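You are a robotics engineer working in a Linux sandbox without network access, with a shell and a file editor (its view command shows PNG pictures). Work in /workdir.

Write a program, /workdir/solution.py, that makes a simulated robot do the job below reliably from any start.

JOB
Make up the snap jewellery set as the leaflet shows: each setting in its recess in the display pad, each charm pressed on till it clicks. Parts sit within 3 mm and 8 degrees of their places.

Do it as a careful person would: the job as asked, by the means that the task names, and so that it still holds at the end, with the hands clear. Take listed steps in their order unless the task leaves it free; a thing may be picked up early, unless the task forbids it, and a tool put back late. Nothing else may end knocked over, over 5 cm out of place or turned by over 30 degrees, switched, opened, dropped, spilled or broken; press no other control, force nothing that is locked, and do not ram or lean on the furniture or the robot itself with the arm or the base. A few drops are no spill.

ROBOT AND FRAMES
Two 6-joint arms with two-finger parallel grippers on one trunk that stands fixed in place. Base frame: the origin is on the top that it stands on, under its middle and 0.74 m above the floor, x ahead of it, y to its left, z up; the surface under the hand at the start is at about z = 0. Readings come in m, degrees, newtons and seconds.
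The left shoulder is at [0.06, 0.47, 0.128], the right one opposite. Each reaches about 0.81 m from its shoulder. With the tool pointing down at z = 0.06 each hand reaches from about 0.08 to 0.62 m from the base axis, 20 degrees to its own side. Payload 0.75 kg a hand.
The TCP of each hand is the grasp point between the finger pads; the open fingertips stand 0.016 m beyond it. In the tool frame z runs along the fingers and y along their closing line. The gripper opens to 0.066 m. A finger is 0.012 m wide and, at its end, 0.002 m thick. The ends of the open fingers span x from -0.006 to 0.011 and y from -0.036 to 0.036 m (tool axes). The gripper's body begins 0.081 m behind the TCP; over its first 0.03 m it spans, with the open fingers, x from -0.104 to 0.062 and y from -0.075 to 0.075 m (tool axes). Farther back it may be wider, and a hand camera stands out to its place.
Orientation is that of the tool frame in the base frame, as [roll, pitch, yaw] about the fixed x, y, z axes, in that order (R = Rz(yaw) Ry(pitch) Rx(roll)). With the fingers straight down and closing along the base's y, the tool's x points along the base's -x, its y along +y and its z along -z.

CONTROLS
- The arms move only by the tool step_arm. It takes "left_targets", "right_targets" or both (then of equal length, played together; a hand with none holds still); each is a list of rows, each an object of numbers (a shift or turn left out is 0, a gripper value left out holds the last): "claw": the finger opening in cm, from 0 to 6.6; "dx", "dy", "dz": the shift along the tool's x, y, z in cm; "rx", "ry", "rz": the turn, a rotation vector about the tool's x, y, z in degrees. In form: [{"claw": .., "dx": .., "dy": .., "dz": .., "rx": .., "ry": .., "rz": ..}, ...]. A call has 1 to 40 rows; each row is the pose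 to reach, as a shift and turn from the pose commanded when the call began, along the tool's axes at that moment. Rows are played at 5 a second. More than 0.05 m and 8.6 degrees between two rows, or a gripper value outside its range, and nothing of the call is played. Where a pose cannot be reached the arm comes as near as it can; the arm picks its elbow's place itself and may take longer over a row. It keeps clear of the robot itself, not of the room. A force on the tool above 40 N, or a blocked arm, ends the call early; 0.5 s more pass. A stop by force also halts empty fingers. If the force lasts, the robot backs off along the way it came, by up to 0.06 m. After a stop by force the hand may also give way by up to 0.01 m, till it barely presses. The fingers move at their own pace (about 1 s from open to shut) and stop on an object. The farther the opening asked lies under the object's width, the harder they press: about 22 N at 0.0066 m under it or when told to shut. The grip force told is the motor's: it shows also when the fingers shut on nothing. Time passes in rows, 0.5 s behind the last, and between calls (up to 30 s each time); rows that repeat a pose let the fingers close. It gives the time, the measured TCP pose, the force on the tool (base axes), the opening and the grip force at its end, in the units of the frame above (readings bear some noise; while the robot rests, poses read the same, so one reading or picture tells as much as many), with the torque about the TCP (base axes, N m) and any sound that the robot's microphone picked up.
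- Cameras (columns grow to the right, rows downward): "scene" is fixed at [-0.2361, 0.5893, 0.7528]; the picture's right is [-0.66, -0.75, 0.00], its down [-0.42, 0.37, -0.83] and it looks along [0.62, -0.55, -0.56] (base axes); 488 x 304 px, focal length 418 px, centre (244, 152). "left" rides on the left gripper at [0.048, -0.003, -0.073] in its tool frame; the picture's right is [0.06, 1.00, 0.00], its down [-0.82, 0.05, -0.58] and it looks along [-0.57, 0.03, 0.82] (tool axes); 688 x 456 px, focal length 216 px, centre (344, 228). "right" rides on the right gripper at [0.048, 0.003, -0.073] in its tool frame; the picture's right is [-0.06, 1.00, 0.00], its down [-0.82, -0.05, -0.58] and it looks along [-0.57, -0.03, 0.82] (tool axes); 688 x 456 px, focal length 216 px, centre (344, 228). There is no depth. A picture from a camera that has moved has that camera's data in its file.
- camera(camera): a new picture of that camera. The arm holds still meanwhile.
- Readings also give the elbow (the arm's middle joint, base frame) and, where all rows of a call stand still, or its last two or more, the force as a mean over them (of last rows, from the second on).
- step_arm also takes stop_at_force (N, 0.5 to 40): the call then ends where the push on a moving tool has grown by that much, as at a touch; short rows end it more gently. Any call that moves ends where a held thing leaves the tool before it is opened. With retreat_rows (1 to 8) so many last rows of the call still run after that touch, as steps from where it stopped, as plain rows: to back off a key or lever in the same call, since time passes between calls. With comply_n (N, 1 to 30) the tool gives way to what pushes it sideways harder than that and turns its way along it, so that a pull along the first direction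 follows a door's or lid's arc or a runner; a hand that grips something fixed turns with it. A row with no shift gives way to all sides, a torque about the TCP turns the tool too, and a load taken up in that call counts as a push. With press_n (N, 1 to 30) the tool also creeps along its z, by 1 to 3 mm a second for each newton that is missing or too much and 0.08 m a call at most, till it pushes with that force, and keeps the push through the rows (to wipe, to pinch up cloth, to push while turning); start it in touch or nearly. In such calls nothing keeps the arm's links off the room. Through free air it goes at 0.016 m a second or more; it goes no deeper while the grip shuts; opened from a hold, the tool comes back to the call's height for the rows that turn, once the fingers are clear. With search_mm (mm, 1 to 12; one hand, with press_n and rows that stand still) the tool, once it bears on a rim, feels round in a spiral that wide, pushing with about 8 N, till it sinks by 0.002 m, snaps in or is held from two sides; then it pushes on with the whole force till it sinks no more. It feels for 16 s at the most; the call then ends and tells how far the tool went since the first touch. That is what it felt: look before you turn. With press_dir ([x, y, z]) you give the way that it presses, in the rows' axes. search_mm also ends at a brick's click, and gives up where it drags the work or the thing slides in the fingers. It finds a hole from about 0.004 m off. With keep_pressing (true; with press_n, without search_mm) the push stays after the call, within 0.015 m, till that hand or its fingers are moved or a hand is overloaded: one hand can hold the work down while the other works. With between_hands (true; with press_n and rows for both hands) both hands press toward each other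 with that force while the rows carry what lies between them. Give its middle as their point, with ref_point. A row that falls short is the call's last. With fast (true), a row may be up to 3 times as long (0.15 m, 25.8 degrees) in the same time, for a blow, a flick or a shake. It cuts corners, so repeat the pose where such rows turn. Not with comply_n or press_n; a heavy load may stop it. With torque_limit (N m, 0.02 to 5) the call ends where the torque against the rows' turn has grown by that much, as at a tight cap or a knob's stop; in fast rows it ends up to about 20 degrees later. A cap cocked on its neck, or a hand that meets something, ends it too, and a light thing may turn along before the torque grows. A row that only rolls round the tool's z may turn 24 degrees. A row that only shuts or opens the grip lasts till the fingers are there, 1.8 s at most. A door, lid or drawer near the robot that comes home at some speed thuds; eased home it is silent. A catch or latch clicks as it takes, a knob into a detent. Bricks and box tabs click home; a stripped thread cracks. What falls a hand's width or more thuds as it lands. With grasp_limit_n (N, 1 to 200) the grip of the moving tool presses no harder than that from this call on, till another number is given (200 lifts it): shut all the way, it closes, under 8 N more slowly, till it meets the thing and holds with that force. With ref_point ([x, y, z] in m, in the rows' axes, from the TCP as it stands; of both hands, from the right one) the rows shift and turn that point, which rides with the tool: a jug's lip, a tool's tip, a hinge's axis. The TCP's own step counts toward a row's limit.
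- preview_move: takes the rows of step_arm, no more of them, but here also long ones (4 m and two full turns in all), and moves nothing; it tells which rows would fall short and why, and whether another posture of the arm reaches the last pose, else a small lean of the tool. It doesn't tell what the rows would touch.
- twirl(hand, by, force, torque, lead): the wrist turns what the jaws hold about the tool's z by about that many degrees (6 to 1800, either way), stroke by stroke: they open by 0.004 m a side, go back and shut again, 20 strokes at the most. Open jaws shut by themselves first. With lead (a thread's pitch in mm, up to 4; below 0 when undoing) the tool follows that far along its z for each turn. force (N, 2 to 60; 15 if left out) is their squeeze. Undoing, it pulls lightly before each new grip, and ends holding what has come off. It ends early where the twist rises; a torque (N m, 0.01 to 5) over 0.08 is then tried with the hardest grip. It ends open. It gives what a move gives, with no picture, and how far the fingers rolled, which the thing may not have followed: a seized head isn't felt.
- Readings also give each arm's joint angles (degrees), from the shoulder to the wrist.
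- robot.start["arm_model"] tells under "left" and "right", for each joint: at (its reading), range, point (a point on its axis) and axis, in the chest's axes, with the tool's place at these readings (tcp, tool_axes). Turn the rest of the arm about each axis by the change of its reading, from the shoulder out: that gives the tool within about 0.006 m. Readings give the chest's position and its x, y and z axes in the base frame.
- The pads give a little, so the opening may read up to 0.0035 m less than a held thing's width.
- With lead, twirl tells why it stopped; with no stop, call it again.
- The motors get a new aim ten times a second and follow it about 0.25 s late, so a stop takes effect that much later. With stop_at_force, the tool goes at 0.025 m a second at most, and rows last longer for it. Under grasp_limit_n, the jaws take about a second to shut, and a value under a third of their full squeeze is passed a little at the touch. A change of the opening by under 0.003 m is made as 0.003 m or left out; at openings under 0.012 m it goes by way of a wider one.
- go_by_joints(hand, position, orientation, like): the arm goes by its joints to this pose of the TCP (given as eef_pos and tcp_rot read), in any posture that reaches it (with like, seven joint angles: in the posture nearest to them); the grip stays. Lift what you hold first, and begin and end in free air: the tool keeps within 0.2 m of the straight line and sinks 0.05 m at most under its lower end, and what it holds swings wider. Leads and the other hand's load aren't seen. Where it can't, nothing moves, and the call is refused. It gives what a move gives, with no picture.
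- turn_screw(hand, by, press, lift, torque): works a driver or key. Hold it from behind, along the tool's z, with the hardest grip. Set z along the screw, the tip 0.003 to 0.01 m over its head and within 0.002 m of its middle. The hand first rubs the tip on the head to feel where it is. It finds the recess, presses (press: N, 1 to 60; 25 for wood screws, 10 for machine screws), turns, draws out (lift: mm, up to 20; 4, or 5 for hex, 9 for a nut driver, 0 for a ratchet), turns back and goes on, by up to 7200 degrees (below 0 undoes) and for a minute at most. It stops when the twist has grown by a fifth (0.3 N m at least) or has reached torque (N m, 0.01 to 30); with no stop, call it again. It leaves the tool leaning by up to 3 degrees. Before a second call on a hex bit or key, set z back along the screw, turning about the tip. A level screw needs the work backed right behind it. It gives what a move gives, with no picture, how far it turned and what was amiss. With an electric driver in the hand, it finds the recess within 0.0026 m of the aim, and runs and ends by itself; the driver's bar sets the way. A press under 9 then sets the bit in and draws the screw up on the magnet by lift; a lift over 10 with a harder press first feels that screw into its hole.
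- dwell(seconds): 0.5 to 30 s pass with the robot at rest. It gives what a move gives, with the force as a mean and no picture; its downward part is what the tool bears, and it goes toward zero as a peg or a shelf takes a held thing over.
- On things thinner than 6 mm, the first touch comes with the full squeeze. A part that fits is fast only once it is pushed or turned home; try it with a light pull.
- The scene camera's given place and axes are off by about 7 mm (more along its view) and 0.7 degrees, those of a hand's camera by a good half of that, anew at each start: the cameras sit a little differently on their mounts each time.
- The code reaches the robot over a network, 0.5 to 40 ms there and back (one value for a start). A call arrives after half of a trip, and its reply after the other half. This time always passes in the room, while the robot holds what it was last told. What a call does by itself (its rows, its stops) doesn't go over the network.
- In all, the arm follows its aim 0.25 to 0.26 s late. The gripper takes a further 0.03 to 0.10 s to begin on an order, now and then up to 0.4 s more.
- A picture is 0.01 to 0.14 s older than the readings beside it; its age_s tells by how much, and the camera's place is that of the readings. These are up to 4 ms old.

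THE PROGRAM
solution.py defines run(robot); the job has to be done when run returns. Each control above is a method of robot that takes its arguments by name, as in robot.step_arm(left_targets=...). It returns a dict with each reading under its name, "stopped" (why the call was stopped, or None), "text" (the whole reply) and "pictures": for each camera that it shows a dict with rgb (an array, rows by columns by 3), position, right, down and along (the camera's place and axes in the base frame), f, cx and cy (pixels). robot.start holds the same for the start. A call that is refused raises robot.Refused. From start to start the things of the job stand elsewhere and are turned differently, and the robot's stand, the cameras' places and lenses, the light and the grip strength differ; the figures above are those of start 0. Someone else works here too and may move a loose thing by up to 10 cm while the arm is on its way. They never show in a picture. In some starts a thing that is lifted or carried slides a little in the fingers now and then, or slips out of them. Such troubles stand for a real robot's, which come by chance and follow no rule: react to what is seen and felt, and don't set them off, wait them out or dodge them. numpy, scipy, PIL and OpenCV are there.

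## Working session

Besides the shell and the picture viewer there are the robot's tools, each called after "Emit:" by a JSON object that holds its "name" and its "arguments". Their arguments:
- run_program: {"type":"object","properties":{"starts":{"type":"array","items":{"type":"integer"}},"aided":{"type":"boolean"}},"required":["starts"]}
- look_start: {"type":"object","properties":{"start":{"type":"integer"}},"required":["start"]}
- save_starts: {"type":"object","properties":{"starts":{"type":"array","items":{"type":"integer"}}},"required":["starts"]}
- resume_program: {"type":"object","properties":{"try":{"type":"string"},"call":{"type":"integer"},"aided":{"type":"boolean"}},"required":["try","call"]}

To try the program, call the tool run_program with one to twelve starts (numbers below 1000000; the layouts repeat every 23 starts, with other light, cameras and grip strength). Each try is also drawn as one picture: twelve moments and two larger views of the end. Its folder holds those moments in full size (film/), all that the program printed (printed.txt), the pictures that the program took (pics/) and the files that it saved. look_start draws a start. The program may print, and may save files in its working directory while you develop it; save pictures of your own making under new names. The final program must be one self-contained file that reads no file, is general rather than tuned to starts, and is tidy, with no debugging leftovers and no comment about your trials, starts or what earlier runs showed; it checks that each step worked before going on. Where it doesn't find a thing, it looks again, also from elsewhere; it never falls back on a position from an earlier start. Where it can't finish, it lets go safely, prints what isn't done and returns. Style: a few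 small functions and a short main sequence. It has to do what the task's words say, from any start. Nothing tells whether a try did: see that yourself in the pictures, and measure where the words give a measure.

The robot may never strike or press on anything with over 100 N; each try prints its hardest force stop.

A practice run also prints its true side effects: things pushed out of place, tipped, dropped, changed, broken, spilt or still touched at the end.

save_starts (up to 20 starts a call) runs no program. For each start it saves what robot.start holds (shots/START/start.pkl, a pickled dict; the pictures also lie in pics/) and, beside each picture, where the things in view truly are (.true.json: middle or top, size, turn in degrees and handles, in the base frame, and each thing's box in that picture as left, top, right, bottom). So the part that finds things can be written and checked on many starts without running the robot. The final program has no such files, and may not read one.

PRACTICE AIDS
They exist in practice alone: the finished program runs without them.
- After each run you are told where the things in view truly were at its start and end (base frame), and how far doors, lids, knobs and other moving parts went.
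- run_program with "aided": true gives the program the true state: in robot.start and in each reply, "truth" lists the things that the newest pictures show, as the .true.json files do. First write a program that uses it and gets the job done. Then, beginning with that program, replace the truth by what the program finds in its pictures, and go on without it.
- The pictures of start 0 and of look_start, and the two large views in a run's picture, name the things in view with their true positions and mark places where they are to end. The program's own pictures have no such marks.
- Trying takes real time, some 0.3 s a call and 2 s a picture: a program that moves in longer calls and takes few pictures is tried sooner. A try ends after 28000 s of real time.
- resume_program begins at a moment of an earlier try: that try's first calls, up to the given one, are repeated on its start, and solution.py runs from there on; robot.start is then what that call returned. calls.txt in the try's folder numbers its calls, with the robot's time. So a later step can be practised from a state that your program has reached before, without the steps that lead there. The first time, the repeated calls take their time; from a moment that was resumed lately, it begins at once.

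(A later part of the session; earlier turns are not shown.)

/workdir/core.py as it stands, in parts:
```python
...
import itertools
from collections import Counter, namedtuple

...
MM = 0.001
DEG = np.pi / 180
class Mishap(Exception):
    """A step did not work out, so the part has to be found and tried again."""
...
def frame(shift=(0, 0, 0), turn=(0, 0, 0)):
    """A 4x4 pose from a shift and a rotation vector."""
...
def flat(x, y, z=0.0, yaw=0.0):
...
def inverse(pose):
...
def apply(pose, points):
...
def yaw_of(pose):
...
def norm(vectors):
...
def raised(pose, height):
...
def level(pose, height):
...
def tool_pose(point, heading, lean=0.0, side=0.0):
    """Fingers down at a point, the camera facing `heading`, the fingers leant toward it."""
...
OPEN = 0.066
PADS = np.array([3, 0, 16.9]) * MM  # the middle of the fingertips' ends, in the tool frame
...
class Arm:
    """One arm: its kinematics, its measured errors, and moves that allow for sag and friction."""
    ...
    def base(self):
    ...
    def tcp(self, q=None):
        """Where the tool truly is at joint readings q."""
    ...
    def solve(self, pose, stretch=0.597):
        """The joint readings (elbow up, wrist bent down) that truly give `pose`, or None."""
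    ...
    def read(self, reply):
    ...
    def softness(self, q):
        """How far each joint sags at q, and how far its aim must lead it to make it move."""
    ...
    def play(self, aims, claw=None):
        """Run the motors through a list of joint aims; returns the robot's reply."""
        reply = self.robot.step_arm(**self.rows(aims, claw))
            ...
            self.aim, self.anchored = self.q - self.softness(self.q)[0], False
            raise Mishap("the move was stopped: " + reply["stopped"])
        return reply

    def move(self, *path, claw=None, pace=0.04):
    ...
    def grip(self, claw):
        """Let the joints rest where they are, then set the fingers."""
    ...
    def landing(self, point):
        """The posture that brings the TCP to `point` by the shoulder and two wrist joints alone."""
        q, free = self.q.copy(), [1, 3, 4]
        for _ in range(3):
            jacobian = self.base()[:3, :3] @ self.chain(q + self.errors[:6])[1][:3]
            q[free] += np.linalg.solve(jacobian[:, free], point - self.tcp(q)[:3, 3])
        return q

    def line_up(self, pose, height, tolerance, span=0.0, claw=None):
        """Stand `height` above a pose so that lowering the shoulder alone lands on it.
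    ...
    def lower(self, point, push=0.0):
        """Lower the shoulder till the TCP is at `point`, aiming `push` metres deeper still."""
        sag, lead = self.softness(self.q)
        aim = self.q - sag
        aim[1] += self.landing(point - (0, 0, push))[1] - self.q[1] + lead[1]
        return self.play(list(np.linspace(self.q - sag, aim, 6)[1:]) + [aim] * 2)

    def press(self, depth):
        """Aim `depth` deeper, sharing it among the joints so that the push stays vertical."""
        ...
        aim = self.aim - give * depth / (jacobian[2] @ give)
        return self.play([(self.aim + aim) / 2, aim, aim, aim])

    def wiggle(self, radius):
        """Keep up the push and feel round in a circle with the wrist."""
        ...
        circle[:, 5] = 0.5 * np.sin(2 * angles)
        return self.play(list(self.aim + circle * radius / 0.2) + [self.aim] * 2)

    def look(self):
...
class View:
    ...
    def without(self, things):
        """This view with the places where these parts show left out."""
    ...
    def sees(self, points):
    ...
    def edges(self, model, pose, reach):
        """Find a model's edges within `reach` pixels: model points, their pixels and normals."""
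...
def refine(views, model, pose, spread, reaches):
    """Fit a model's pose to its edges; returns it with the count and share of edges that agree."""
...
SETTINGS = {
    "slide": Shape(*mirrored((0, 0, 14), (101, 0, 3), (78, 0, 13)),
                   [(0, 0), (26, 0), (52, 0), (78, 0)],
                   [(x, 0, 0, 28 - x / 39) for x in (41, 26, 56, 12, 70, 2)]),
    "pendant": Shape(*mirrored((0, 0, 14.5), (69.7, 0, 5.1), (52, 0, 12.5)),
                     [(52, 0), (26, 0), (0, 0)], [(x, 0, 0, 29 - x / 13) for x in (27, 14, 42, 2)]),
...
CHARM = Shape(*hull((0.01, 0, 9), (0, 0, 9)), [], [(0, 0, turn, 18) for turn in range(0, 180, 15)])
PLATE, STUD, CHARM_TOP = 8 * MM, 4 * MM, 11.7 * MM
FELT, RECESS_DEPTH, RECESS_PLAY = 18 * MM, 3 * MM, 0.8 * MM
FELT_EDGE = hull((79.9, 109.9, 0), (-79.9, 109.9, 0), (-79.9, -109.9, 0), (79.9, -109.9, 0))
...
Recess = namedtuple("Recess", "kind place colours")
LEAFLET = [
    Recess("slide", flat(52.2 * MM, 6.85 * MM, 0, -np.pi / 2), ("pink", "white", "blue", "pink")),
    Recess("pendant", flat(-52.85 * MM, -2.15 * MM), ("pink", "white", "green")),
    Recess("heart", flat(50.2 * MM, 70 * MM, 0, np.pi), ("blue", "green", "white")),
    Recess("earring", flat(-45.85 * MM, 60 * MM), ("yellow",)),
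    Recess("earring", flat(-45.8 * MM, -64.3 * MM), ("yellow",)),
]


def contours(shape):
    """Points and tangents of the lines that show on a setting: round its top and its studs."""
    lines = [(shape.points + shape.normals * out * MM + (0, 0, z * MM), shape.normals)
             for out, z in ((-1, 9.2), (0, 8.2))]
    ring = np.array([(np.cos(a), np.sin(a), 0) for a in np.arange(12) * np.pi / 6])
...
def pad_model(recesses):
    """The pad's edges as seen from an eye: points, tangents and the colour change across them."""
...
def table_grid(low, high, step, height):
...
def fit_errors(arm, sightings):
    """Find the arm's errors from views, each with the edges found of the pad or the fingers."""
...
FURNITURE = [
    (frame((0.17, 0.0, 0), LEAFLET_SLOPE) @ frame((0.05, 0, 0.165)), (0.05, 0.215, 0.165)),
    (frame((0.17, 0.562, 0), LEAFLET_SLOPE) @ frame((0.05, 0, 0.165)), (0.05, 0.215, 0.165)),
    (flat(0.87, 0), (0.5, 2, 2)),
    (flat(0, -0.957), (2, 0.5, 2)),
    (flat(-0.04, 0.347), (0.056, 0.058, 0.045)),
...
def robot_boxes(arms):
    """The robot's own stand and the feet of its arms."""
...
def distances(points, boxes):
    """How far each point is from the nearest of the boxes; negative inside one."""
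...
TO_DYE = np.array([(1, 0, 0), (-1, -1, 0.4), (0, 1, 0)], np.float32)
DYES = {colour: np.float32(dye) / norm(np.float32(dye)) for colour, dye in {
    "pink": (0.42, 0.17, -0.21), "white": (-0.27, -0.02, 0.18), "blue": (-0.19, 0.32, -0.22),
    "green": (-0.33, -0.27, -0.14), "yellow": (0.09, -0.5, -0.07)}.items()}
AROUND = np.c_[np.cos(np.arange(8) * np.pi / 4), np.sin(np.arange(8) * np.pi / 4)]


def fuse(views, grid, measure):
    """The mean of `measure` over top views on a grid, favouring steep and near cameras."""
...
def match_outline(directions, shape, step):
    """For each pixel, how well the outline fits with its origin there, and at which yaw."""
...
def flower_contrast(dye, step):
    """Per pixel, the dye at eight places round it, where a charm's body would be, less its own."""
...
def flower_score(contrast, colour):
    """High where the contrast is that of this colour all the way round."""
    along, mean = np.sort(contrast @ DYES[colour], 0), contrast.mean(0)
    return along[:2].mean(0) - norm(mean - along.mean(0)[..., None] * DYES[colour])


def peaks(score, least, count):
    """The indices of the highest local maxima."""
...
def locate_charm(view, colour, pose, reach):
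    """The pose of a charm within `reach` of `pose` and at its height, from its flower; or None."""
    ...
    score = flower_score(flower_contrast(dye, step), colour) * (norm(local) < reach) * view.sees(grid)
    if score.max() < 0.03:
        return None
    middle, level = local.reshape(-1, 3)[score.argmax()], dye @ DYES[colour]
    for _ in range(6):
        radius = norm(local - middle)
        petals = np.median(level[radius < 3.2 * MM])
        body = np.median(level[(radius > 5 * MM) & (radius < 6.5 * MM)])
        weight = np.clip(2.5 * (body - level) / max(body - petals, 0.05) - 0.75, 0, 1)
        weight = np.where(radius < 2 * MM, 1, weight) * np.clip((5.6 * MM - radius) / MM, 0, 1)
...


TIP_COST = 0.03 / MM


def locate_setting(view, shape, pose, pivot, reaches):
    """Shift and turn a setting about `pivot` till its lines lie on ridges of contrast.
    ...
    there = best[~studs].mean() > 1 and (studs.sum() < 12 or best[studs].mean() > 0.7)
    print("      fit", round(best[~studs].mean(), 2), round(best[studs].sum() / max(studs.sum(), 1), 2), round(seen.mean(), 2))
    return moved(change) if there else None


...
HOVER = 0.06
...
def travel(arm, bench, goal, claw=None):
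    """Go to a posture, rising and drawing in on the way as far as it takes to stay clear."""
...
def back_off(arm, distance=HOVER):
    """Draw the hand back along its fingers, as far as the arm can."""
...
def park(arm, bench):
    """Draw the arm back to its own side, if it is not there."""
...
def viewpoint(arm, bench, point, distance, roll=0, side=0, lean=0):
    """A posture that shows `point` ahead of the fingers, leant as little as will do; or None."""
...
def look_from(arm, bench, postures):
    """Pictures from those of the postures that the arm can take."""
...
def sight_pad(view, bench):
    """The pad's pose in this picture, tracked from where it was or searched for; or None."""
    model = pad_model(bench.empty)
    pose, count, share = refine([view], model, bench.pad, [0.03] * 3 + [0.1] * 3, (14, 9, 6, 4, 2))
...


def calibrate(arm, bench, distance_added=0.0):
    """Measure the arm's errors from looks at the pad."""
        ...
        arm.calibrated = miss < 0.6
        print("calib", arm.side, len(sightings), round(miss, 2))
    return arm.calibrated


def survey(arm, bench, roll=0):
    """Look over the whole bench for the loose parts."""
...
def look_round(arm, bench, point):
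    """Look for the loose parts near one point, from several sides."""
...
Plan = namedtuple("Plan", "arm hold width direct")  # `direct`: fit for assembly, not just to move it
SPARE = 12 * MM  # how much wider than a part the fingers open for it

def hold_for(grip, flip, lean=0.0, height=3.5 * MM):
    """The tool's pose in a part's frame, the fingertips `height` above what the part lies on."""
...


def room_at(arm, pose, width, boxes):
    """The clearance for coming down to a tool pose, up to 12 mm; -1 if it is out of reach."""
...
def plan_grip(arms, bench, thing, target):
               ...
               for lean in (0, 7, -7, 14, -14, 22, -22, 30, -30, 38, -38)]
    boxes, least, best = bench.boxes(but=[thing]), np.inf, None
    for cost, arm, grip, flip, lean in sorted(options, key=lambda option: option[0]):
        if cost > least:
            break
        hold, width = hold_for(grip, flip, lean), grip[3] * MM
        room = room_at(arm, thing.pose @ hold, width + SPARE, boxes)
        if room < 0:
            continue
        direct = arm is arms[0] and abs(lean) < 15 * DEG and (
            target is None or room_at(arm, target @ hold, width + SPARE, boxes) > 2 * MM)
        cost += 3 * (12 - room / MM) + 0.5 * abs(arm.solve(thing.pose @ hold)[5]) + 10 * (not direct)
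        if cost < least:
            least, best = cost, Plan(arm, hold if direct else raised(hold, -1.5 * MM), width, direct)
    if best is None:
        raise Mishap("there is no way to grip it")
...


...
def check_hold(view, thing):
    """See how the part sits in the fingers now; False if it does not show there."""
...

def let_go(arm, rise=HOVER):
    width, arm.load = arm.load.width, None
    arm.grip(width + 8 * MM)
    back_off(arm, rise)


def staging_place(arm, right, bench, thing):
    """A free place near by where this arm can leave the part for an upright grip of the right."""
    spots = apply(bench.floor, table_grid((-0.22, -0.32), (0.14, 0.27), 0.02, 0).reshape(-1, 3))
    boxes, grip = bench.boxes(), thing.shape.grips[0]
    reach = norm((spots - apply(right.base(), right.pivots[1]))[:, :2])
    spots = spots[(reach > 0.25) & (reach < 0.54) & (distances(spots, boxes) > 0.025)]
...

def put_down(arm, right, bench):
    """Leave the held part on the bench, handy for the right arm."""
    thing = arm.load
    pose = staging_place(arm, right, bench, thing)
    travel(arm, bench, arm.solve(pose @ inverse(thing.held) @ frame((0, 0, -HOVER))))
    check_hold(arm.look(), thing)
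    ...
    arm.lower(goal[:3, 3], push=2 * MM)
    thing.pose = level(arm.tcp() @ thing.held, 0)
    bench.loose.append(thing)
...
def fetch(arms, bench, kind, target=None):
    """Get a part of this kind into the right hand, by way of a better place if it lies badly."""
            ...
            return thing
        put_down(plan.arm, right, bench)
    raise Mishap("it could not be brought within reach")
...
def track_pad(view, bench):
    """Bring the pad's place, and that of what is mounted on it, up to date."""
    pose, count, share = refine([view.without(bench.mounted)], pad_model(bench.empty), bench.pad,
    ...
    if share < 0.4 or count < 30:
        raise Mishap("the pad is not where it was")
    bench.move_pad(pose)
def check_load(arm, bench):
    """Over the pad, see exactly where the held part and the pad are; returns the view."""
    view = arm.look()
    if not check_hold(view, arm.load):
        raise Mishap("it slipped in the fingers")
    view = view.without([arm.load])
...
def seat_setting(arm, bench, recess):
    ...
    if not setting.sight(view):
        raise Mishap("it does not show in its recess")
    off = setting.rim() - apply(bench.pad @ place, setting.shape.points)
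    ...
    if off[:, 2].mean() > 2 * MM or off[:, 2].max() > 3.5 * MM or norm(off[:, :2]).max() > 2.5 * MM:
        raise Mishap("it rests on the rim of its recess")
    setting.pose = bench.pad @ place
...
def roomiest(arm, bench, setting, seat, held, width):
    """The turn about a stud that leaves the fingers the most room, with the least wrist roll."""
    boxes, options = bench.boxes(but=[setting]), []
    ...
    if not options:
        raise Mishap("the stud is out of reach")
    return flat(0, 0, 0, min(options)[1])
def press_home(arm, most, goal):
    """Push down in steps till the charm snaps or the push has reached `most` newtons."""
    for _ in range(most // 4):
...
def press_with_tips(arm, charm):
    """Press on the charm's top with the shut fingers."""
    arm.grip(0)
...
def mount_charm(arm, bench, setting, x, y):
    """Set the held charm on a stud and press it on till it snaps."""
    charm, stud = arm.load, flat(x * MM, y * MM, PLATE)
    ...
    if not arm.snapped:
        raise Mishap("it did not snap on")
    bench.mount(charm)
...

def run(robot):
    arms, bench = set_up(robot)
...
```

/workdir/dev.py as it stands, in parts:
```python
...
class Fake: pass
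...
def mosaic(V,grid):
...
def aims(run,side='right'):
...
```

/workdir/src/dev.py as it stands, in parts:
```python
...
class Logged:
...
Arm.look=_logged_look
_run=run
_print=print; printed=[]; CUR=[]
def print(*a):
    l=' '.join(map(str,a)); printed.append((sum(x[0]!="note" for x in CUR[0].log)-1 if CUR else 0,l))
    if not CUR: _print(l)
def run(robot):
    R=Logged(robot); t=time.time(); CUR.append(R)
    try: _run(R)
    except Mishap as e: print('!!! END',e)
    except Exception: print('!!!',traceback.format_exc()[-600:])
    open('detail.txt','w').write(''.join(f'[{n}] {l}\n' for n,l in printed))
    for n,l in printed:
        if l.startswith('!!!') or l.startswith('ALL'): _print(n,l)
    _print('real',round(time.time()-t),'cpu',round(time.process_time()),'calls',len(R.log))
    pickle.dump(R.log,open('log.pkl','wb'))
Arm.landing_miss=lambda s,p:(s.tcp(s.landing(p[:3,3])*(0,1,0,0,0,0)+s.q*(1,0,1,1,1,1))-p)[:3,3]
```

View /workdir/v/a.png

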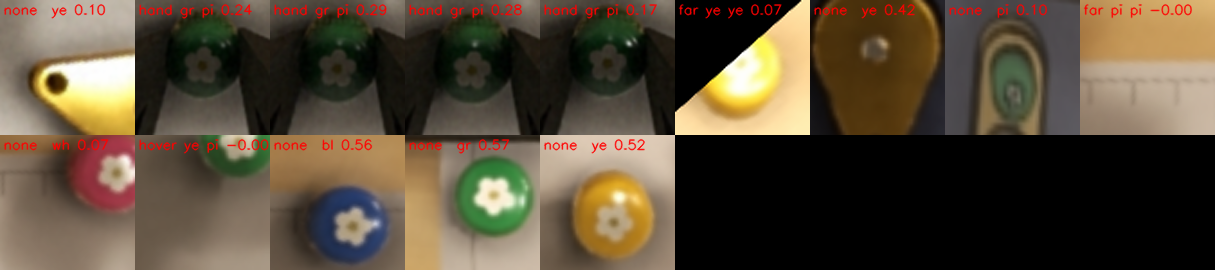

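```bash
cd /workdir; cp -r src src_015; python - <<'E'
import re
def sub(p,a,b,n=1):
    s=open(p).read(); assert a in s,(p,a); open(p,'w').write(s.replace(a,b) if n==0 else s.replace(a,b,n))
sub('src/a_base.py','from collections import Counter, namedtuple','from collections import namedtuple')
p='src/b_arm.py'
sub(p,'''        """Lower the shoulder till the TCP is at `point`, aiming `push` metres deeper still."""
        sag, lead = self.softness(self.q)
        aim = self.q - sag
        aim[1] += self.landing(point - (0, 0, push))[1] - self.q[1] + lead[1]
        return self.play(list(np.linspace(self.q - sag, aim, 6)[1:]) + [aim] * 2)
''','''        """Move the shoulder alone till the TCP is at `point`, aiming `push` metres deeper still."""
        sag, lead = self.softness(self.q)
        aim, turn = self.q - sag, self.landing(point - (0, 0, push))[1] - self.q[1]
        aim[1] += turn + np.sign(turn) * lead[1]
        self.play(list(np.linspace(self.q - sag, aim, 6)[1:]) + [aim] * 2)

    def land(self, point, tolerance):
        """Come down to a point in free air; the shoulder moves in jerks, so it may take tries."""
        push = 0.0
        for attempt in range(8):
            if attempt:
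                self.lower(point, -8 * MM)
            self.lower(point, push)
            height = self.tcp()[2, 3] - point[2]
            trace("   land", round(push / MM, 1), round(height / MM, 1), self.push)
            if abs(height) < tolerance * (1 + attempt / 8):
                return
            push = np.clip(push + 0.6 * height, -5 * MM, 3 * MM)
        if height > 3 * MM:
            raise Mishap("something is in the way of the fingers")
''')
sub(p,'return self.play([(self.aim + aim) / 2, aim, aim, aim])','self.play([(self.aim + aim) / 2, aim, aim, aim])')
sub(p,'return self.play(list(self.aim + circle','self.play(list(self.aim + circle')
sub(p,'''"""Run the motors through a list of joint aims; returns the robot's reply."""''','''"""Run the motors through a list of joint aims."""''')
sub(p,'''reply["stopped"])
        return reply
''','''reply["stopped"])
''')
p='src/d_pad.py'
sub(p,'''    Recess("earring", flat(-45.8 * MM, -64.3 * MM), ("yellow",)),
]
''','''    Recess("earring", flat(-45.8 * MM, -64.3 * MM), ("yellow",)),
]
# First every setting goes into its recess, then every charm onto its stud.
Step = namedtuple("Step", "kind recess stud")
STEPS = [Step(recess.kind, number, None) for number, recess in enumerate(LEAFLET)] + [
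    Step(colour, number, stud) for number, recess in enumerate(LEAFLET)
    for colour, stud in zip(recess.colours, SETTINGS[recess.kind].studs)]
''')
p='src/e_room.py'
sub(p,'frame((0.05, 0, 0.165)), (0.05, 0.215, 0.165)','frame((0.15, 0, 0.165)), (0.15, 0.215, 0.165)',0)
p='src/f_find.py'
sub(p,'"green": (-0.33, -0.27, -0.14)','"green": (-0.33, -0.2, -0.13)')
sub(p,'return along[:2].mean(0)','return along[:4].mean(0)')
sub(p,'score.max() < 0.03','score.max() < 0.06')
sub(p,'''TIP_COST = 0.03 / MM


''','')
sub(p,'''np.sin(np.arange(8) * np.pi / 4)]
''','''np.sin(np.arange(8) * np.pi / 4)]
TIP_COST = 0.045 / MM  # one picture tells little of height and tilt, so they need good evidence
''')
sub(p,'    print("      fit"','    trace("      fit"')
sub(p,'middle, level = local','middle, tint = local'); sub(p,'np.median(level[','np.median(tint[',0); sub(p,'(body - level)','(body - tint)')
E
cat > src/g_bench.py <<'E'
# ---------------------------------------------------------------- what lies where

# How far to search for a setting: along x, y and the line of sight, and about x, y and z.
LYING = (8 * MM, 8 * MM, 0, 0, 0, 6 * DEG)
ON_RECESS = (6 * MM, 6 * MM, 2 * MM, 6 * DEG, 6 * DEG, 6 * DEG)
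IN_RECESS = (2 * MM, 2 * MM, 0, 0, 0, 2 * DEG)
IN_HAND = (10 * MM, 0, 4 * MM, 0, 12 * DEG, 0)


class Thing:
    """A setting or a charm (known by its colour), with the pose of its underside."""

    def __init__(self, kind, pose):
        self.kind, self.pose, self.shape = kind, pose, SETTINGS.get(kind, CHARM)
        self.held, self.width = None, None  # its pose in the tool frame and its width there

    def rim(self):
        return apply(self.pose, self.shape.points)

    def middle(self):
        return self.rim().mean(0)

    def box(self):
        height = CHARM_TOP if self.shape is CHARM else PLATE + STUD / 4
        low, high = self.shape.points.min(0), self.shape.points.max(0) + (0, 0, height)
        return self.pose @ frame((low + high) / 2), (high - low) / 2

    def sight(self, view, reaches=LYING, pivot=None):
        """Correct its pose from a picture; False if it does not show near there."""
        if self.shape is CHARM:
            pose = locate_charm(view, self.kind, self.pose, 7 * MM)
        else:
            if pivot is None:
                pivot = self.pose @ frame(self.shape.points.mean(0) + (0, 0, PLATE))
            pose = locate_setting(view, self.shape, self.pose, pivot, reaches)
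        self.pose = self.pose if pose is None else pose
        return pose is not None


class Bench:
    """The pad, the furniture round it, the loose parts and the steps that are done."""

    def __init__(self, pad, arms):
        self.pad, self.floor = pad, raised(pad, -FELT)
        self.furniture = [(self.floor @ pose, half) for pose, half in FURNITURE] + robot_boxes(arms)
        self.loose, self.done, self.trouble_spot = [], {}, pad[:3, 3]

    def to_do(self):
        return [step for step in STEPS if step not in self.done]

    def mounted(self, charms_only=False):
        return [thing for step, thing in self.done.items() if step.stud or not charms_only]

    def pad_edges(self):
        return pad_model([LEAFLET[step.recess] for step in self.to_do() if not step.stud])

    def missing(self, kind):
        """How many parts of this kind have yet to be found."""
        return sum(s.kind == kind for s in self.to_do()) - sum(t.kind == kind for t in self.loose)

    def boxes(self, but=()):
        """Everything that the hand must not touch, the bench top aside."""
        return (self.furniture + [(self.pad @ frame((0, 0, -FELT / 2)), (0.0865, 0.1165, FELT / 2))]
                + [thing.box() for thing in self.loose + self.mounted() if thing not in but])

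    def move_pad(self, pose):
        for thing in self.mounted():
            thing.pose = pose @ inverse(self.pad) @ thing.pose
        self.pad = pose

    def surface(self, points):
        """The points moved up or down onto the bench top, the pad's felt or a seated setting."""
        on_pad = (np.abs(apply(inverse(self.pad), points)[..., :2]) < (0.086, 0.116)).all(-1)
        points = np.concatenate([points[..., :2], FELT * on_pad[..., None]], -1)
        on_setting = distances(points, [thing.box() for thing in self.mounted()]) < 0
        points[on_setting, 2] += PLATE - RECESS_DEPTH
        return points

    def confirm(self, thing, views):
        """Whether a part shows by itself in one of the nearest views that nothing blocks."""
        top = thing.middle() + (0, 0, CHARM_TOP)
        clear = [view for view in views if view.sees(top[None])[0]
                 and distances(np.linspace(top, view.pose[:3, 3], 30), self.furniture).min() > 0]
        clear.sort(key=lambda view: norm(view.pose[:3, 3] - top))
        return any(thing.sight(view) for view in clear[:3])

    def scan(self, views, low, high):
        """Find anew the loose parts that lie between two corners."""
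        step = 1.4 * MM
        grid = self.surface(table_grid(low - 0.05, high + 0.05, step, 0))
        self.loose = [thing for thing in self.loose if (thing.middle()[:2] < low).any()
                      or (thing.middle()[:2] > high).any()]
        known = self.furniture + [thing.box() for thing in self.loose + self.mounted()]
        free = distances(grid + (0, 0, 5 * MM), known) > 2 * MM
        directions = fuse(views, grid + (0, 0, PLATE), edge_directions).astype(np.float32)
        contrast = flower_contrast(fuse(views, grid + (0, 0, CHARM_TOP), lambda t: t @ TO_DYE), step)
        for kind in filter(self.missing, [*SETTINGS, *DYES]):
            if kind in SETTINGS:
                score, yaw = match_outline(directions * free[..., None], SETTINGS[kind], step)
            else:
                score, yaw = flower_score(contrast, kind), np.zeros(free.shape)
            for index in peaks(score * free, 0.6 if kind in SETTINGS else 0.15, 12):
                thing = Thing(kind, flat(*grid[index], yaw[index]))
                if self.missing(kind) and free[index] and self.confirm(thing, views):
                    cells = ((thing.rim() - grid[0, 0])[:, 1::-1] / step).round().astype(np.int32)
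                    inside = cv2.fillConvexPoly(np.zeros(free.shape, np.uint8), cv2.convexHull(cells), 1)
                    free[cv2.dilate(inside, np.ones((5, 5))) > 0] = False
                    self.loose.append(thing)
                    trace("   found", thing.kind, thing.pose[:3, 3].round(3), round(float(score[index]), 2))


E
python - <<'E'
def sub(p,a,b,n=1):
    s=open(p).read(); assert a in s,(p,a); open(p,'w').write(s.replace(a,b) if n==0 else s.replace(a,b,n))
p='src/h_move.py'
sub(p,'pad_model(bench.empty)','bench.pad_edges()',0)
sub(p,'        print("calib"','        trace("calib"')
p='src/i_pick.py'
sub(p,'''def hold_for(grip, flip, lean=0.0, height=3.5 * MM):''','''def hold_for(grip, flip, lean=0.0, height=4.2 * MM):''')
sub(p,'''        hold, width = hold_for(grip, flip, lean), grip[3] * MM
        room = room_at(arm, thing.pose @ hold, width + SPARE, boxes)
        if room < 0:
            continue
        direct = arm is arms[0] and abs(lean) < 15 * DEG and (
            target is None or room_at(arm, target @ hold, width + SPARE, boxes) > 2 * MM)
        cost += 3 * (12 - room / MM) + 0.5 * abs(arm.solve(thing.pose @ hold)[5]) + 10 * (not direct)
        if cost < least:
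            least, best = cost, Plan(arm, hold if direct else raised(hold, -1.5 * MM), width, direct)
''','''        hold, width = hold_for(grip, flip, lean, height), grip[3] * MM
        room = room_at(arm, thing.pose @ hold, width + SPARE, boxes)
        if room < 0:
            continue
        direct = arm is arms[0] and abs(lean) < 15 * DEG and on_bench and (
            target is None or room_at(arm, target @ hold, width + SPARE, boxes) > 2 * MM)
        cost += 3 * (12 - room / MM) + 0.5 * abs(arm.solve(thing.pose @ hold)[5]) + 10 * (not direct)
        if cost < least:
            low_hold = hold_for(grip, flip, lean, 1.8 * MM)
            least, best = cost, Plan(arm, hold if direct else low_hold, width, direct)
''')
sub(p,'''    boxes, least, best = bench.boxes(but=[thing]), np.inf, None
''','''    boxes, least, best = bench.boxes(but=[thing]), np.inf, None
    on_bench = thing.pose[2, 3] < FELT / 2  # on the pad, its height is not known well enough
    height = 3.2 * MM if thing.shape is CHARM else RECESS_DEPTH + 1.2 * MM
''')
sub(p,'''    for _ in range(3):
        arm.lower(goal[:3, 3])
        print("   at", (apply(inverse(goal), arm.tcp()[:3, 3]) / MM).round(1), arm.push)
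        if abs(arm.tcp()[2, 3] - goal[2, 3]) < 0.9 * MM:
            break
''','''    arm.land(goal[:3, 3], 1.3 * MM if thing.shape is CHARM else 0.9 * MM)
''')
sub(p,'    print(','    trace(',0)
sub(p,'''def put_down(arm, right, bench):
    """Leave the held part on the bench, handy for the right arm."""
    thing = arm.load
    pose = staging_place(arm, right, bench, thing)
''','''def put_down(arm, bench, pose):
    """Leave the held part at a pose."""
    thing = arm.load
''')
sub(p,'level(arm.tcp() @ thing.held, 0)','level(arm.tcp() @ thing.held, pose[2, 3])')
sub(p,'put_down(plan.arm, right, bench)','put_down(plan.arm, bench, staging_place(plan.arm, right, bench))')
sub(p,'def staging_place(arm, right, bench, thing):\n    """A free place near by where this arm can leave the part','def staging_place(arm, right, bench):\n    """A free place near by where this arm can leave its part')
sub(p,'    boxes, grip = bench.boxes(), thing.shape.grips[0]\n','    boxes, thing, grip = bench.boxes(), arm.load, arm.load.shape.grips[0]\n')
E
cat > src/j_job.py <<'E'
# ---------------------------------------------------------------- the assembly

ATTEMPTS = 7
# Where to look for the pad, one after the other: x, y and the camera's roll.
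PAD_SEARCH = [(0.33, -0.2, 45), (0.3, -0.2, -30), (0.3, -0.4, 0), (0.25, 0.0, 0)]


def track_pad(view, bench):
    """Bring the pad's place, and that of what is mounted on it, up to date."""
    pose, count, share = refine([view.without(bench.mounted())], bench.pad_edges(), bench.pad,
                                (3 * MM, 3 * MM, 1e-5, 1e-5, 1e-5, 0.02), (6, 3, 2))
    trace("   pad", count, round(share, 2), ((pose - bench.pad)[:2, 3] / MM).round(1))
    if share < 0.4 or count < 30:
        raise Mishap("the pad is not where it was")
    bench.move_pad(pose)


def check_load(arm, bench):
    """Over the pad, see exactly where the held part and the pad are; returns the view."""
    view = arm.look()
    if not check_hold(view, arm.load):
        raise Mishap("it slipped in the fingers")
    view = view.without([arm.load])
    track_pad(view, bench)
    return view


def check_seat(arm, bench, setting, place, sunk):
    """See that a setting lies in its recess; more strictly so if it was not felt to sink."""
    travel(arm, bench, viewpoint(arm, bench, setting.middle(), 0.08), claw=OPEN)
    view = arm.look()
    track_pad(view.without([setting]), bench)
    if not setting.sight(view, ON_RECESS):
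        raise Mishap("it does not show in its recess")
    off = setting.rim() - apply(bench.pad @ place, setting.shape.points)
    trace("   seated", round(norm(off[:, :2]).max() / MM, 1), (off.mean(0) / MM).round(1), round(off[:, 2].max() / MM, 1))
    if off[:, 2].max() > (2.5 if sunk else 1.2) * MM or norm(off[:, :2]).max() > 2.2 * MM:
        setting.pose = level(setting.pose, FELT)
        raise Mishap("it rests on the rim of its recess")
    setting.pose = bench.pad @ place


def seat_setting(arm, bench, recess):
    """Lay the held setting into its recess, feeling round till it sinks."""
    setting, place = arm.load, raised(recess.place, -RECESS_DEPTH)
    travel(arm, bench, arm.solve(raised(bench.pad @ place @ inverse(setting.held), 0.04)))
    check_load(arm, bench)
    goal = bench.pad @ place @ inverse(setting.held)
    span = norm(apply(setting.held, setting.shape.points)[:, :2]).max()
    arm.line_up(raised(goal, RECESS_DEPTH), 6 * MM, 0.4 * MM, span)
    trace("   above", ((arm.landing_miss(raised(goal, RECESS_DEPTH))) / MM).round(1), "roll", round(arm.q[5] / DEG))
    arm.lower(goal[:3, 3], push=1.5 * MM)
    trace("   down", ((arm.tcp() - goal)[:3, 3] / MM).round(1), arm.push)
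    for radius in (2.5, 4, 5.5):
        arm.wiggle(radius * MM)
        trace("   wiggled", ((arm.tcp() - goal)[:3, 3] / MM).round(1), arm.push)
        sunk = arm.tcp()[2, 3] < goal[2, 3] + 1.1 * MM
        if sunk:
            break
        if arm.push < 4:
            arm.press(2 * MM)
    let_go(arm, bench, bench.pad @ place)
    check_seat(arm, bench, setting, place, sunk)


def roomiest(arm, bench, setting, seat, held, width):
    """The turn about a stud that leaves the fingers the most room, with the least wrist roll."""
    boxes, options = bench.boxes(but=[setting]), []
    for turn in np.arange(0, 2 * np.pi, 15 * DEG):
        pose = seat @ flat(0, 0, 0, turn) @ inverse(held)
        room = min(room_at(arm, pose, width, boxes), 7 * MM)
        if room > 0:
            options.append((0.7 * abs(arm.solve(pose)[5]) - room / MM, turn))
    if not options:
        raise Mishap("the stud is out of reach")
    return flat(0, 0, 0, min(options)[1])


def press_home(arm, most):
    """Push down in steps till the charm snaps or the push has reached `most` newtons."""
    for _ in range(most // 4):
        if arm.snapped or arm.push > most - 2:
            break
        arm.press(4 * MM)
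        trace("     =", (arm.tcp()[2, 3] / MM).round(1), arm.push, arm.snapped)


def press_with_tips(arm, charm):
    """Press on the charm's top with the shut fingers."""
    trace("   tips")
    arm.grip(0)
    goal = tool_pose(apply(charm.pose, (0, 0, CHARM_TOP)), yaw_of(arm.tcp()) + np.pi) @ frame(-PADS)
    arm.line_up(goal, 10 * MM, 0.7 * MM)
    arm.lower(goal[:3, 3], push=2 * MM)
    press_home(arm, 32)
    back_off(arm, 0.03)


def mount_charm(arm, bench, setting, x, y):
    """Set the held charm on a stud and press it on till it snaps."""
    charm, stud = arm.load, flat(x * MM, y * MM, PLATE)
    stud = stud @ roomiest(arm, bench, setting, setting.pose @ stud, charm.held, charm.width + 8 * MM)
    travel(arm, bench, arm.solve(raised(setting.pose @ stud @ inverse(charm.held), 0.04)
                                 @ frame((-0.025, 0, 0))))
    view = check_load(arm, bench)
    if not setting.sight(view.without(bench.mounted(charms_only=True)), IN_RECESS):
        raise Mishap("its setting does not show in the recess")
    goal = setting.pose @ stud @ inverse(charm.held)
    arm.snapped = False
    arm.line_up(raised(goal, STUD), 6 * MM, 0.45 * MM)
    trace("   above", ((arm.landing_miss(raised(goal, STUD))) / MM).round(1), "roll", round(arm.q[5] / DEG))
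    arm.lower(goal[:3, 3], push=2 * MM)
    trace("   down", ((arm.tcp() - goal)[:3, 3] / MM).round(1), arm.push)
    if arm.tcp()[2, 3] > goal[2, 3] + 2.5 * MM:
        arm.wiggle(2.5 * MM)
    press_home(arm, 22)
    trace("   end", ((arm.tcp() - goal)[:3, 3] / MM).round(1), arm.push, arm.snapped)
    let_go(arm, bench, setting.pose @ stud, 0.03)
    if not arm.snapped and charm.sight(arm.look()):
        press_with_tips(arm, charm)
    if not arm.snapped:
        raise Mishap("it did not snap on")


def empty_hands(arms, bench):
    """Put down what is still held and draw the hands back."""
    for arm in arms:
        if arm.load:
            bench.trouble_spot, arm.load.pose = arm.tcp()[:3, 3], arm.tcp() @ arm.load.held
            if arm.width > arm.load.width - 4 * MM:
                back_off(arm, 0.03)
                put_down(arm, bench, staging_place(arm, arms[0], bench))
            arm.load = None
        if arm.tcp()[2, 3] < 0.06:
            arm.grip(arm.width + 8 * MM)
            back_off(arm)


def recover(arms, bench):
    """After a mishap, free the hands and see where the pad and the parts near by now lie."""
    right, left = arms
    empty_hands(arms, bench)
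    park(left, bench)
    for view in look_from(right, bench, [viewpoint(right, bench, bench.pad[:3, 3], 0.2)]):
        pose = sight_pad(view, bench)
        if pose is not None and norm(apply(pose - bench.pad, FELT_EDGE[0])[:, :2]).max() > 4 * MM:
            trace("!!! pad moved", (pose - bench.pad)[:3, 3].round(3))
            bench.move_pad(level(pose, FELT))
    look_round(right, bench, bench.trouble_spot)


def carry_out(arms, bench, step):
    """Fetch a step's part and fit it, looking for it again and starting over if that goes wrong."""
    right, recess = arms[0], LEAFLET[step.recess]
    for attempt in range(ATTEMPTS):
        try:
            if attempt:
                recover(arms, bench)
            if attempt in (3, 5) or not any(thing.kind == step.kind for thing in bench.loose):
                survey(right, bench, (45, -45, 0)[attempt % 3])
            part = fetch(arms, bench, step.kind, None if step.stud else bench.pad @ recess.place)
            if step.stud:
                mount_charm(right, bench, bench.done[STEPS[step.recess]], *step.stud)
            else:
                seat_setting(right, bench, recess)
            bench.loose.remove(part)
            bench.done[step] = part
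            return
        except (Mishap, right.robot.Refused) as trouble:
            print(f"{describe(step)}: {trouble}")
    raise Mishap(f"{ATTEMPTS} attempts were in vain")


def describe(step):
    setting = LEAFLET[step.recess].kind
    return f"{step.kind} charm on the {setting}" if step.stud else f"{setting} into its recess"


def find_bench(arms):
    """Look for the pad and measure the right arm against it; returns the bench, or None."""
    right, left = arms
    for x, y, roll in PAD_SEARCH:
        guess = Bench(flat(x, y, FELT), arms)
        park(left, guess)
        for view in look_from(right, guess, [viewpoint(right, guess, guess.pad[:3, 3], 0.26, roll)]):
            pose = sight_pad(view, guess)
            if pose is not None:
                # The camera is not yet true enough to tell a slight turn from none.
                yaw = yaw_of(pose) if abs(yaw_of(pose)) > 7 * DEG else 0
                pad = flat(pose[0, 3], pose[1, 3], FELT, yaw)
                fit_errors(right, [(view, view.edges(guess.pad_edges(), pose, 2), pad)])
                if calibrate(right, Bench(pad, arms)):
                    trace_calibration(right, pad)
                    return Bench(pad, arms)
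    return None


def inspect(arm, bench):
    """Look the finished set over; charms that show in their place in no picture are not done."""
    views = look_from(arm, bench, [viewpoint(arm, bench, bench.pad[:3, 3], 0.13, roll)
                                   for roll in (0, 70)])
    for step, thing in list(bench.done.items()):
        if step.stud and all(locate_charm(v, step.kind, thing.pose, 3 * MM) is None for v in views):
            del bench.done[step]


def run(robot):
    arms = Arm(robot, "right"), Arm(robot, "left")
    bench = find_bench(arms)
    if bench is None:
        print("Nothing is done: the display pad was not found.")
        return
    try:
        survey(arms[0], bench)
        for step in STEPS:
            carry_out(arms, bench, step)
        inspect(arms[0], bench)
    except (Mishap, robot.Refused) as trouble:
        print(f"Giving up: {trouble}")
    withdraw(arms, bench)
    print("Not done: " + "; ".join(map(describe, bench.to_do())) if bench.to_do() else "All done.")
E
python - <<'E'
def sub(p,a,b,n=1):
    s=open(p).read(); assert a in s,(p,a); open(p,'w').write(s.replace(a,b) if n==0 else s.replace(a,b,n))
p='src/i_pick.py'
sub(p,'''def let_go(arm, rise=HOVER):
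    width, arm.load = arm.load.width, None
    arm.grip(width + 8 * MM)
    back_off(arm, rise)
''','''def let_go(arm, bench, pose, rise=HOVER):
    """Open the fingers, leaving the part at `pose`, and draw the hand back."""
    thing, arm.load = arm.load, None
    thing.pose, bench.trouble_spot = pose, pose[:3, 3]
    bench.loose.append(thing)
    arm.grip(thing.width + 8 * MM)
    back_off(arm, rise)
''')
sub(p,'''    thing.pose = level(arm.tcp() @ thing.held, pose[2, 3])
    bench.loose.append(thing)
    let_go(arm)
''','''    let_go(arm, bench, level(arm.tcp() @ thing.held, pose[2, 3]))
''')
p='src/j_job.py'
sub(p,'''def run(robot):''','''def withdraw(arms, bench):
    """Leave both hands empty and clear of the work, whatever has gone before."""
    for _ in range(3):
        try:
            empty_hands(arms, bench)
            for arm in arms:
                park(arm, bench)
            return
        except (Mishap, arms[0].robot.Refused) as trouble:
            print(f"Withdrawing: {trouble}")


def run(robot):''')
p='src/dev.py'
s=open(p).read()
i=s.index('_run=run'); 
s=s[:i]+'''_run=run
_print=print; printed=[]; CUR=[]
def trace(*a):
    l=' '.join(map(str,a)); printed.append((sum(x[0]!="note" for x in CUR[0].log)-1 if CUR else 0,l))
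    if not CUR: _print(l)
def print(*a): trace('!!!',*a)
def trace_calibration(arm,pad): arm.robot.note('calib',(arm.errors,pad))
def run(robot):
    R=Logged(robot); t=time.time(); CUR.append(R)
    try: _run(R)
    except Exception: print(traceback.format_exc()[-600:])
    open('detail.txt','w').write(''.join(f'[{n}] {l}\\n' for n,l in printed))
    for n,l in printed:
        if l.startswith('!!!'): _print(n,l[4:].replace('the move was stopped: stopped in ','').replace('; the commanded pose is now the measured one',''))
    _print('real',round(time.time()-t),'cpu',round(time.process_time()),'calls',len(R.log))
    pickle.dump(R.log,open('log.pkl','wb'))
Arm.landing_miss=lambda s,p:(s.tcp(s.landing(p[:3,3])*(0,1,0,0,0,0)+s.q*(1,0,1,1,1,1))-p)[:3,3]
'''
open(p,'w').write(s)
E
cat > build.sh <<'E'
#!/bin/bash
# ./build.sh [extra.py] : dev build;  ./build.sh final : tidy build
cd /workdir; cat src/[a-z]_*.py > all.tmp; (cat all.tmp; echo "def trace(*a): pass"; echo "def trace_calibration(*a): pass") > core.py
if [ "$1" = final ]; then grep -v '^ *trace[(_]' all.tmp > solution.py; else cat all.tmp $1 src/dev.py > solution.py; fi; rm all.tmp; python -c "import solution"
E
./build.sh; python -m pyflakes solution.py 2>&1 | head; grep -h "fit" runs/015_start*/detail.txt -B1 -A1 | grep -B1 " set " | grep fit | awk '{print $3,$4,$5}' | sort -n | head -5;  grep -h "fit" runs/015_start*/detail.txt -B1 -A1 | grep -B1 " set " | grep fit | awk '{print $4,$3,$5}' | sort -n | head -5; grep -h -B1 " set " runs/015_start*/detail.txt | grep -c pad; cat t31.py; du -sh runs; df -h /workdir | tail -1
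```

```text
python3.13: No module named pyflakes
1.13 1.41 0.7
1.23 1.57 0.68
1.26 1.74 0.87
1.27 1.64 0.92
1.3 1.45 0.59
1.13 1.37 0.6
1.28 1.61 0.94
1.32 1.42 1.0
1.34 1.34 1.0
1.39 1.44 0.94
0
from dev import *
np.set_printoptions(precision=2,floatmode='fixed',sign=' ',linewidth=220)
import sys
for run in('012_start2','012_start6'):
    V,pad,W=views(run); pad=level(pad,FELT); L=load(run); r=Fake(); r.start=L[0][2]; arms=[Arm(r,'right'),Arm(r,'left')]
    for A in arms:
        S=[]; b=Bench(pad,arms)
        for v in [v for v in V if v.tag=='calibrate' and v.arm.side==A.side][:9]:
            A.errors=v.arm.errors; v.arm=A; v.place(); p=sight_pad(v,b)
            if p is not None: S.append((v,v.edges(pad_model(LEAFLET),p,2),pad))
        print(A.side,len(S),fit_errors(A,S),A.errors[6:9]/MM); F=sight_fingers([s[0] for s in S]); print(len(F[1][0]),fit_errors(A,S+[F]),A.errors[6:9]/MM,F[0].misses(F[1],A.tcp(F[0].q),A.tcp(F[0].q)@A.eye()).std())
    b=Bench(pad,arms); U=[v for v in V if v.tag=='survey'][:11]
    for v in U: v.arm=arms[0]; v.place()
    t0=time.time(); b.scan(U,b.floor[:2,3]-0.4,b.floor[:2,3]+(0.23,0.36)); print(time.time()-t0)
    for t in b.loose:
        t0=time.time(); tg=[pad@r.place for r in LEAFLET if r.kind==t.kind]
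        try: p=plan_grip(arms,b,t,tg[0] if tg else None); print(t.kind,p.arm.side,p.direct,round(np.arccos(-p.hold[2,2])/DEG),p.width,round(time.time()-t0,1))
        except Mishap as e: print(t.kind,e)
2.4G	runs
/dev/vda        252G  4.3G   77G   6% /
```

```bash
cd /workdir; python - <<'E'
def sub(p,a,b,n=1):
    s=open(p).read(); assert a in s,(p,a); open(p,'w').write(s.replace(a,b) if n==0 else s.replace(a,b,n))
p='src/j_job.py'
sub(p,'''    travel(arm, bench, arm.solve(raised(setting.pose @ stud @ inverse(charm.held), 0.04)
                                 @ frame((-0.025, 0, 0))))
    view = check_load(arm, bench)
    if not setting.sight(view.without(bench.mounted(charms_only=True)), IN_RECESS):
        raise Mishap("its setting does not show in the recess")
''','''    for aside in ((-0.025, 0, 0), (-0.035, 0.01, -0.02), (-0.01, -0.02, -0.03)):
        above = raised(setting.pose @ stud @ inverse(charm.held), 0.04)
        travel(arm, bench, arm.solve(above @ frame(aside)))
        if setting.sight(check_load(arm, bench).without(bench.mounted(charms_only=True)), IN_RECESS):
            break
    else:
        raise Mishap("its setting does not show in the recess")
''')
E
./build.sh; cat > t40.py <<'E'
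from dev import *
import sys,json
for run in sys.argv[1:]:
    V,pad,W=views(run); U=[v for v in V if v.tag=='survey' and v.call<46]; A=U[0].arm
    L=load(run); r=Fake(); r.start=L[0][2]; del L
    b=Bench(pad,[A,Arm(r,'left')])
    T=json.load(open(f'shots/{int(run[9:])%23}/pics/000_scene.true.json'))['things']+[t for v in U for t in v.truth]
    t0=time.time(); b.scan(U,b.floor[:2,3]-0.4,b.floor[:2,3]+(0.23,0.36)); 
    bad=[(t.kind,t.pose[:3,3].round(3)) for t in b.loose if not any(t.kind in x['name'] and norm((apply(W,x['centre'])-t.middle())[:2])<0.012 for x in T)]
    print(run,len(U),len(b.loose),round(time.time()-t0,1),'bad',bad,'missing',[k for k in [*SETTINGS,*DYES] if b.missing(k)])
    del V,U
E
OMP_NUM_THREADS=1 timeout 550 python t40.py 015_start{0,1,2,3,4,5}
```

```text
015_start0 11 17 13.6 bad [] missing []
015_start1 11 17 13.2 bad [('yellow', array([ 0.31 , -0.481,  0.   ]))] missing []
015_start2 11 16 13.3 bad [] missing ['white']
015_start3 11 17 12.2 bad [('white', array([ 0.529, -0.046,  0.   ]))] missing []
guessed pad [ 0.275 -0.138]
015_start4 11 15 11.5 bad [('slide', array([ 0.394, -0.017,  0.   ])), ('pendant', array([ 0.222, -0.01 ,  0.   ])), ('heart', array([0.289, 0.048, 0.   ])), ('earring', array([ 0.049, -0.169,  0.   ])), ('pink', array([ 0.381, -0.267,  0.   ])), ('pink', array([ 0.265, -0.449,  0.   ])), ('pink', array([ 0.104, -0.073,  0.   ])), ('white', array([ 0.093, -0.28 ,  0.   ])), ('white', array([ 0.269, -0.345,  0.   ])), ('blue', array([ 0.109, -0.186,  0.   ])), ('blue', array([ 0.406, -0.197,  0.   ])), ('green', array([ 0.161, -0.424,  0.   ])), ('green', array([ 0.346, -0.367,  0.   ])), ('yellow', array([ 0.382, -0.126,  0.   ])), ('yellow', array([ 0.359, -0.325,  0.   ]))] missing ['earring', 'white']
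015_start5 11 17 11.7 bad [] missing []
```

```bash
cd /workdir; cat > t41.py <<'E'
from dev import *
import sys,json
ims=[]
for run in sys.argv[1:]:
    V,pad,W=views(run); U=[v for v in V if v.tag=='survey' and v.call<46]; A=U[0].arm
    L=load(run); r=Fake(); r.start=L[0][2]; del L
    b=Bench(pad,[A,Arm(r,'left')]); print(run,pad[:3,3],A.base()[:3,3])
    lo,hi=b.floor[:2,3]-0.4,b.floor[:2,3]+(0.23,0.36)
    b.scan(U,lo,hi); step=1.4*MM; g=b.surface(table_grid(lo-0.05,hi+0.05,step,0))
    m=mosaic(U,g+(0,0,CHARM_TOP)); fr=distances(g+(0,0,0.005),b.furniture)>0.002
    m[~fr]=m[~fr]*(0.6,0.6,0.6)+(70,0,0)
    for t in b.loose: cv2.circle(m,tuple(((t.middle()-g[0,0])[1::-1]/step).astype(int)),12,(0,255,0),1)
    ims.append(m); del V,U
mont(ims,2,'a',1,labels=sys.argv[1:])
E
OMP_NUM_THREADS=1 timeout 550 python t41.py 015_start{1,2,3,4}
```

```text
015_start1 [ 0.3724 -0.1951  0.018 ] [-0.0034 -0.0126  0.0011]
015_start2 [ 0.3744 -0.1837  0.018 ] [0.0012 0.0063 0.0029]
015_start3 [ 0.37   -0.1979  0.018 ] [-0.0099 -0.0092  0.0022]
guessed pad [ 0.275 -0.138]
015_start4 [ 0.2611 -0.1626  0.018 ] [-0.009   0.0276 -0.0027]
```

View /workdir/v/a.png

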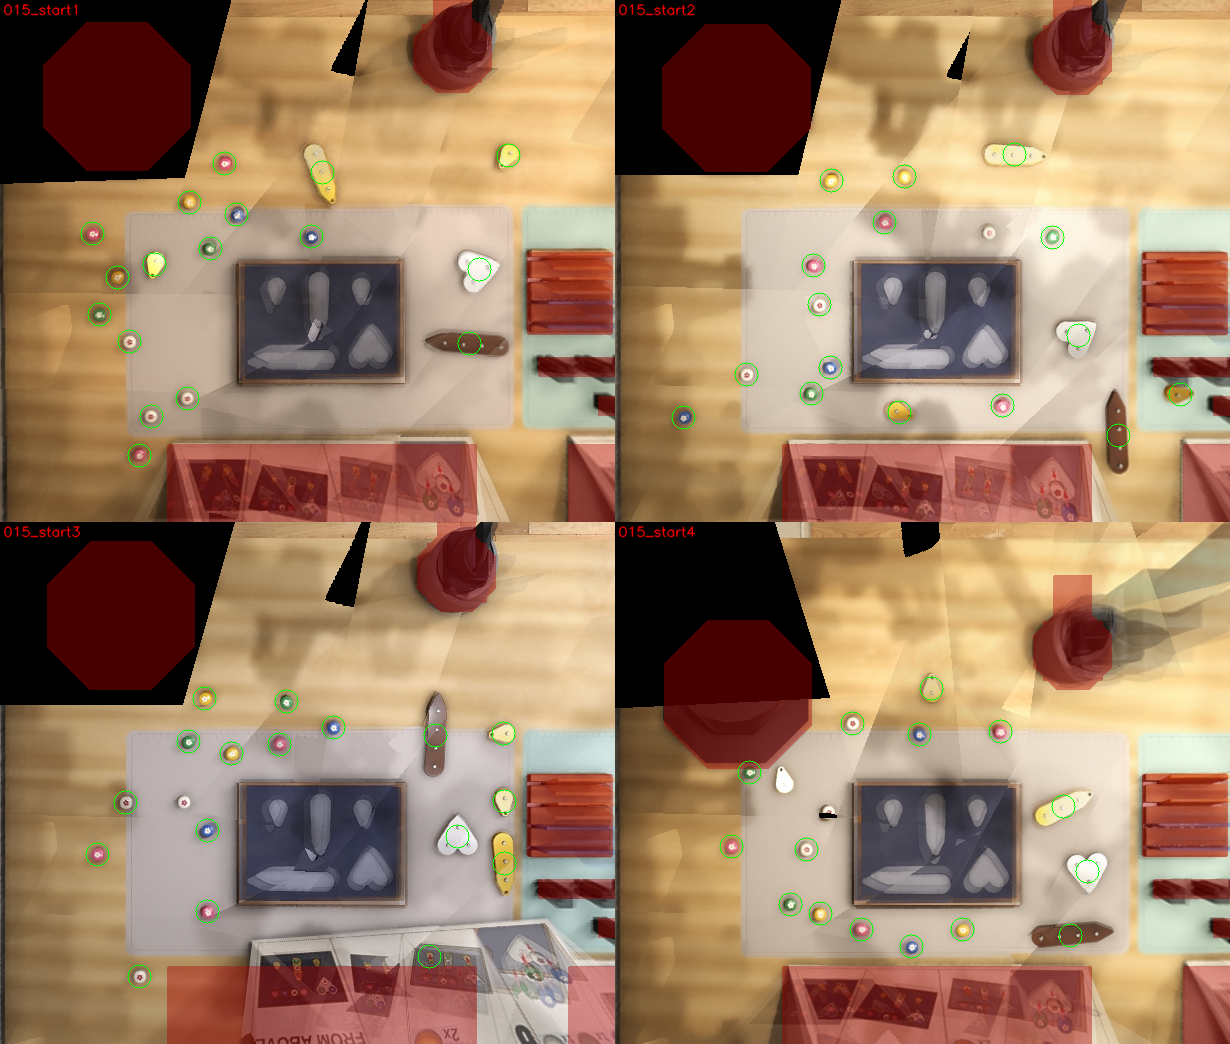

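```bash
cd /workdir; cat > t42.py <<'E'
from tools import *
import json,glob
for s in range(26):
    T={}
    for f in glob.glob(f'shots/{s}/pics/*.true.json'):
        for t in json.load(open(f))['things']: T[t['name']]=t
    p=T.get('display pad'); 
    print(s,p and (p['centre'][:2],p['yaw']),[(k[:9],(np.array(t['centre'])-p['centre']).round(3).tolist(),t['yaw']) for k,t in T.items() if p and 'leaflet' in k])
L=[l for l in load('015_start3') if l[0]!='note']; last={}
for i,(n,k,r) in enumerate(L):
    for t in r.get('truth',[]):
        if 'leaflet' in t['name'] or 'pad' in t['name']:
            v=(t['centre'],t['yaw'])
            if t['name'] not in last or np.abs(np.array(v[0])-last[t['name']][0]).max()>0.003: print(i,n,t['name'],v,t.get('size'))
            last[t['name']]=v
E
python t42.py | cut -c1-200; cat runs/015_start3/printed.txt | tail -8 | cut -c1-600
```

```text
0 None []
1 None []
2 None []
3 None []
4 None []
5 None []
6 None []
7 None []
8 None []
9 None []
10 None []
11 None []
12 None []
13 None []
14 None []
15 None []
16 None []
17 None []
18 None []
19 None []
20 None []
21 None []
22 None []
23 None []
24 None []
25 None []
5 camera display pad ([0.375, -0.188, 0.009], -90.0) [0.232, 0.172, 0.018]
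11 camera jewellery set leaflet ([0.593, -0.069, 0.133], -86.0) [0.42, 0.193, 0.265]
13 camera mould box leaflet ([0.639, 0.374, 0.133], -90.0) [0.42, 0.193, 0.265]
397 step_arm jewellery set leaflet ([0.596, -0.08, 0.133], -86.0) [0.42, 0.193, 0.265]
411 step_arm jewellery set leaflet ([0.6, -0.097, 0.133], -87.0) [0.42, 0.193, 0.265]
421 step_arm jewellery set leaflet ([0.601, -0.105, 0.133], -87.0) [0.42, 0.193, 0.265]
391 !!! white: it is no longer there
400 !!! white: it is no longer there
409 !!! white: it is no longer there
419 !!! white: it is no longer there
429 !!! white: it is no longer there
439 !!! white: it is no longer there
439 !!! END the white part could not be fitted
real 1125 cpu 100 calls 548
```

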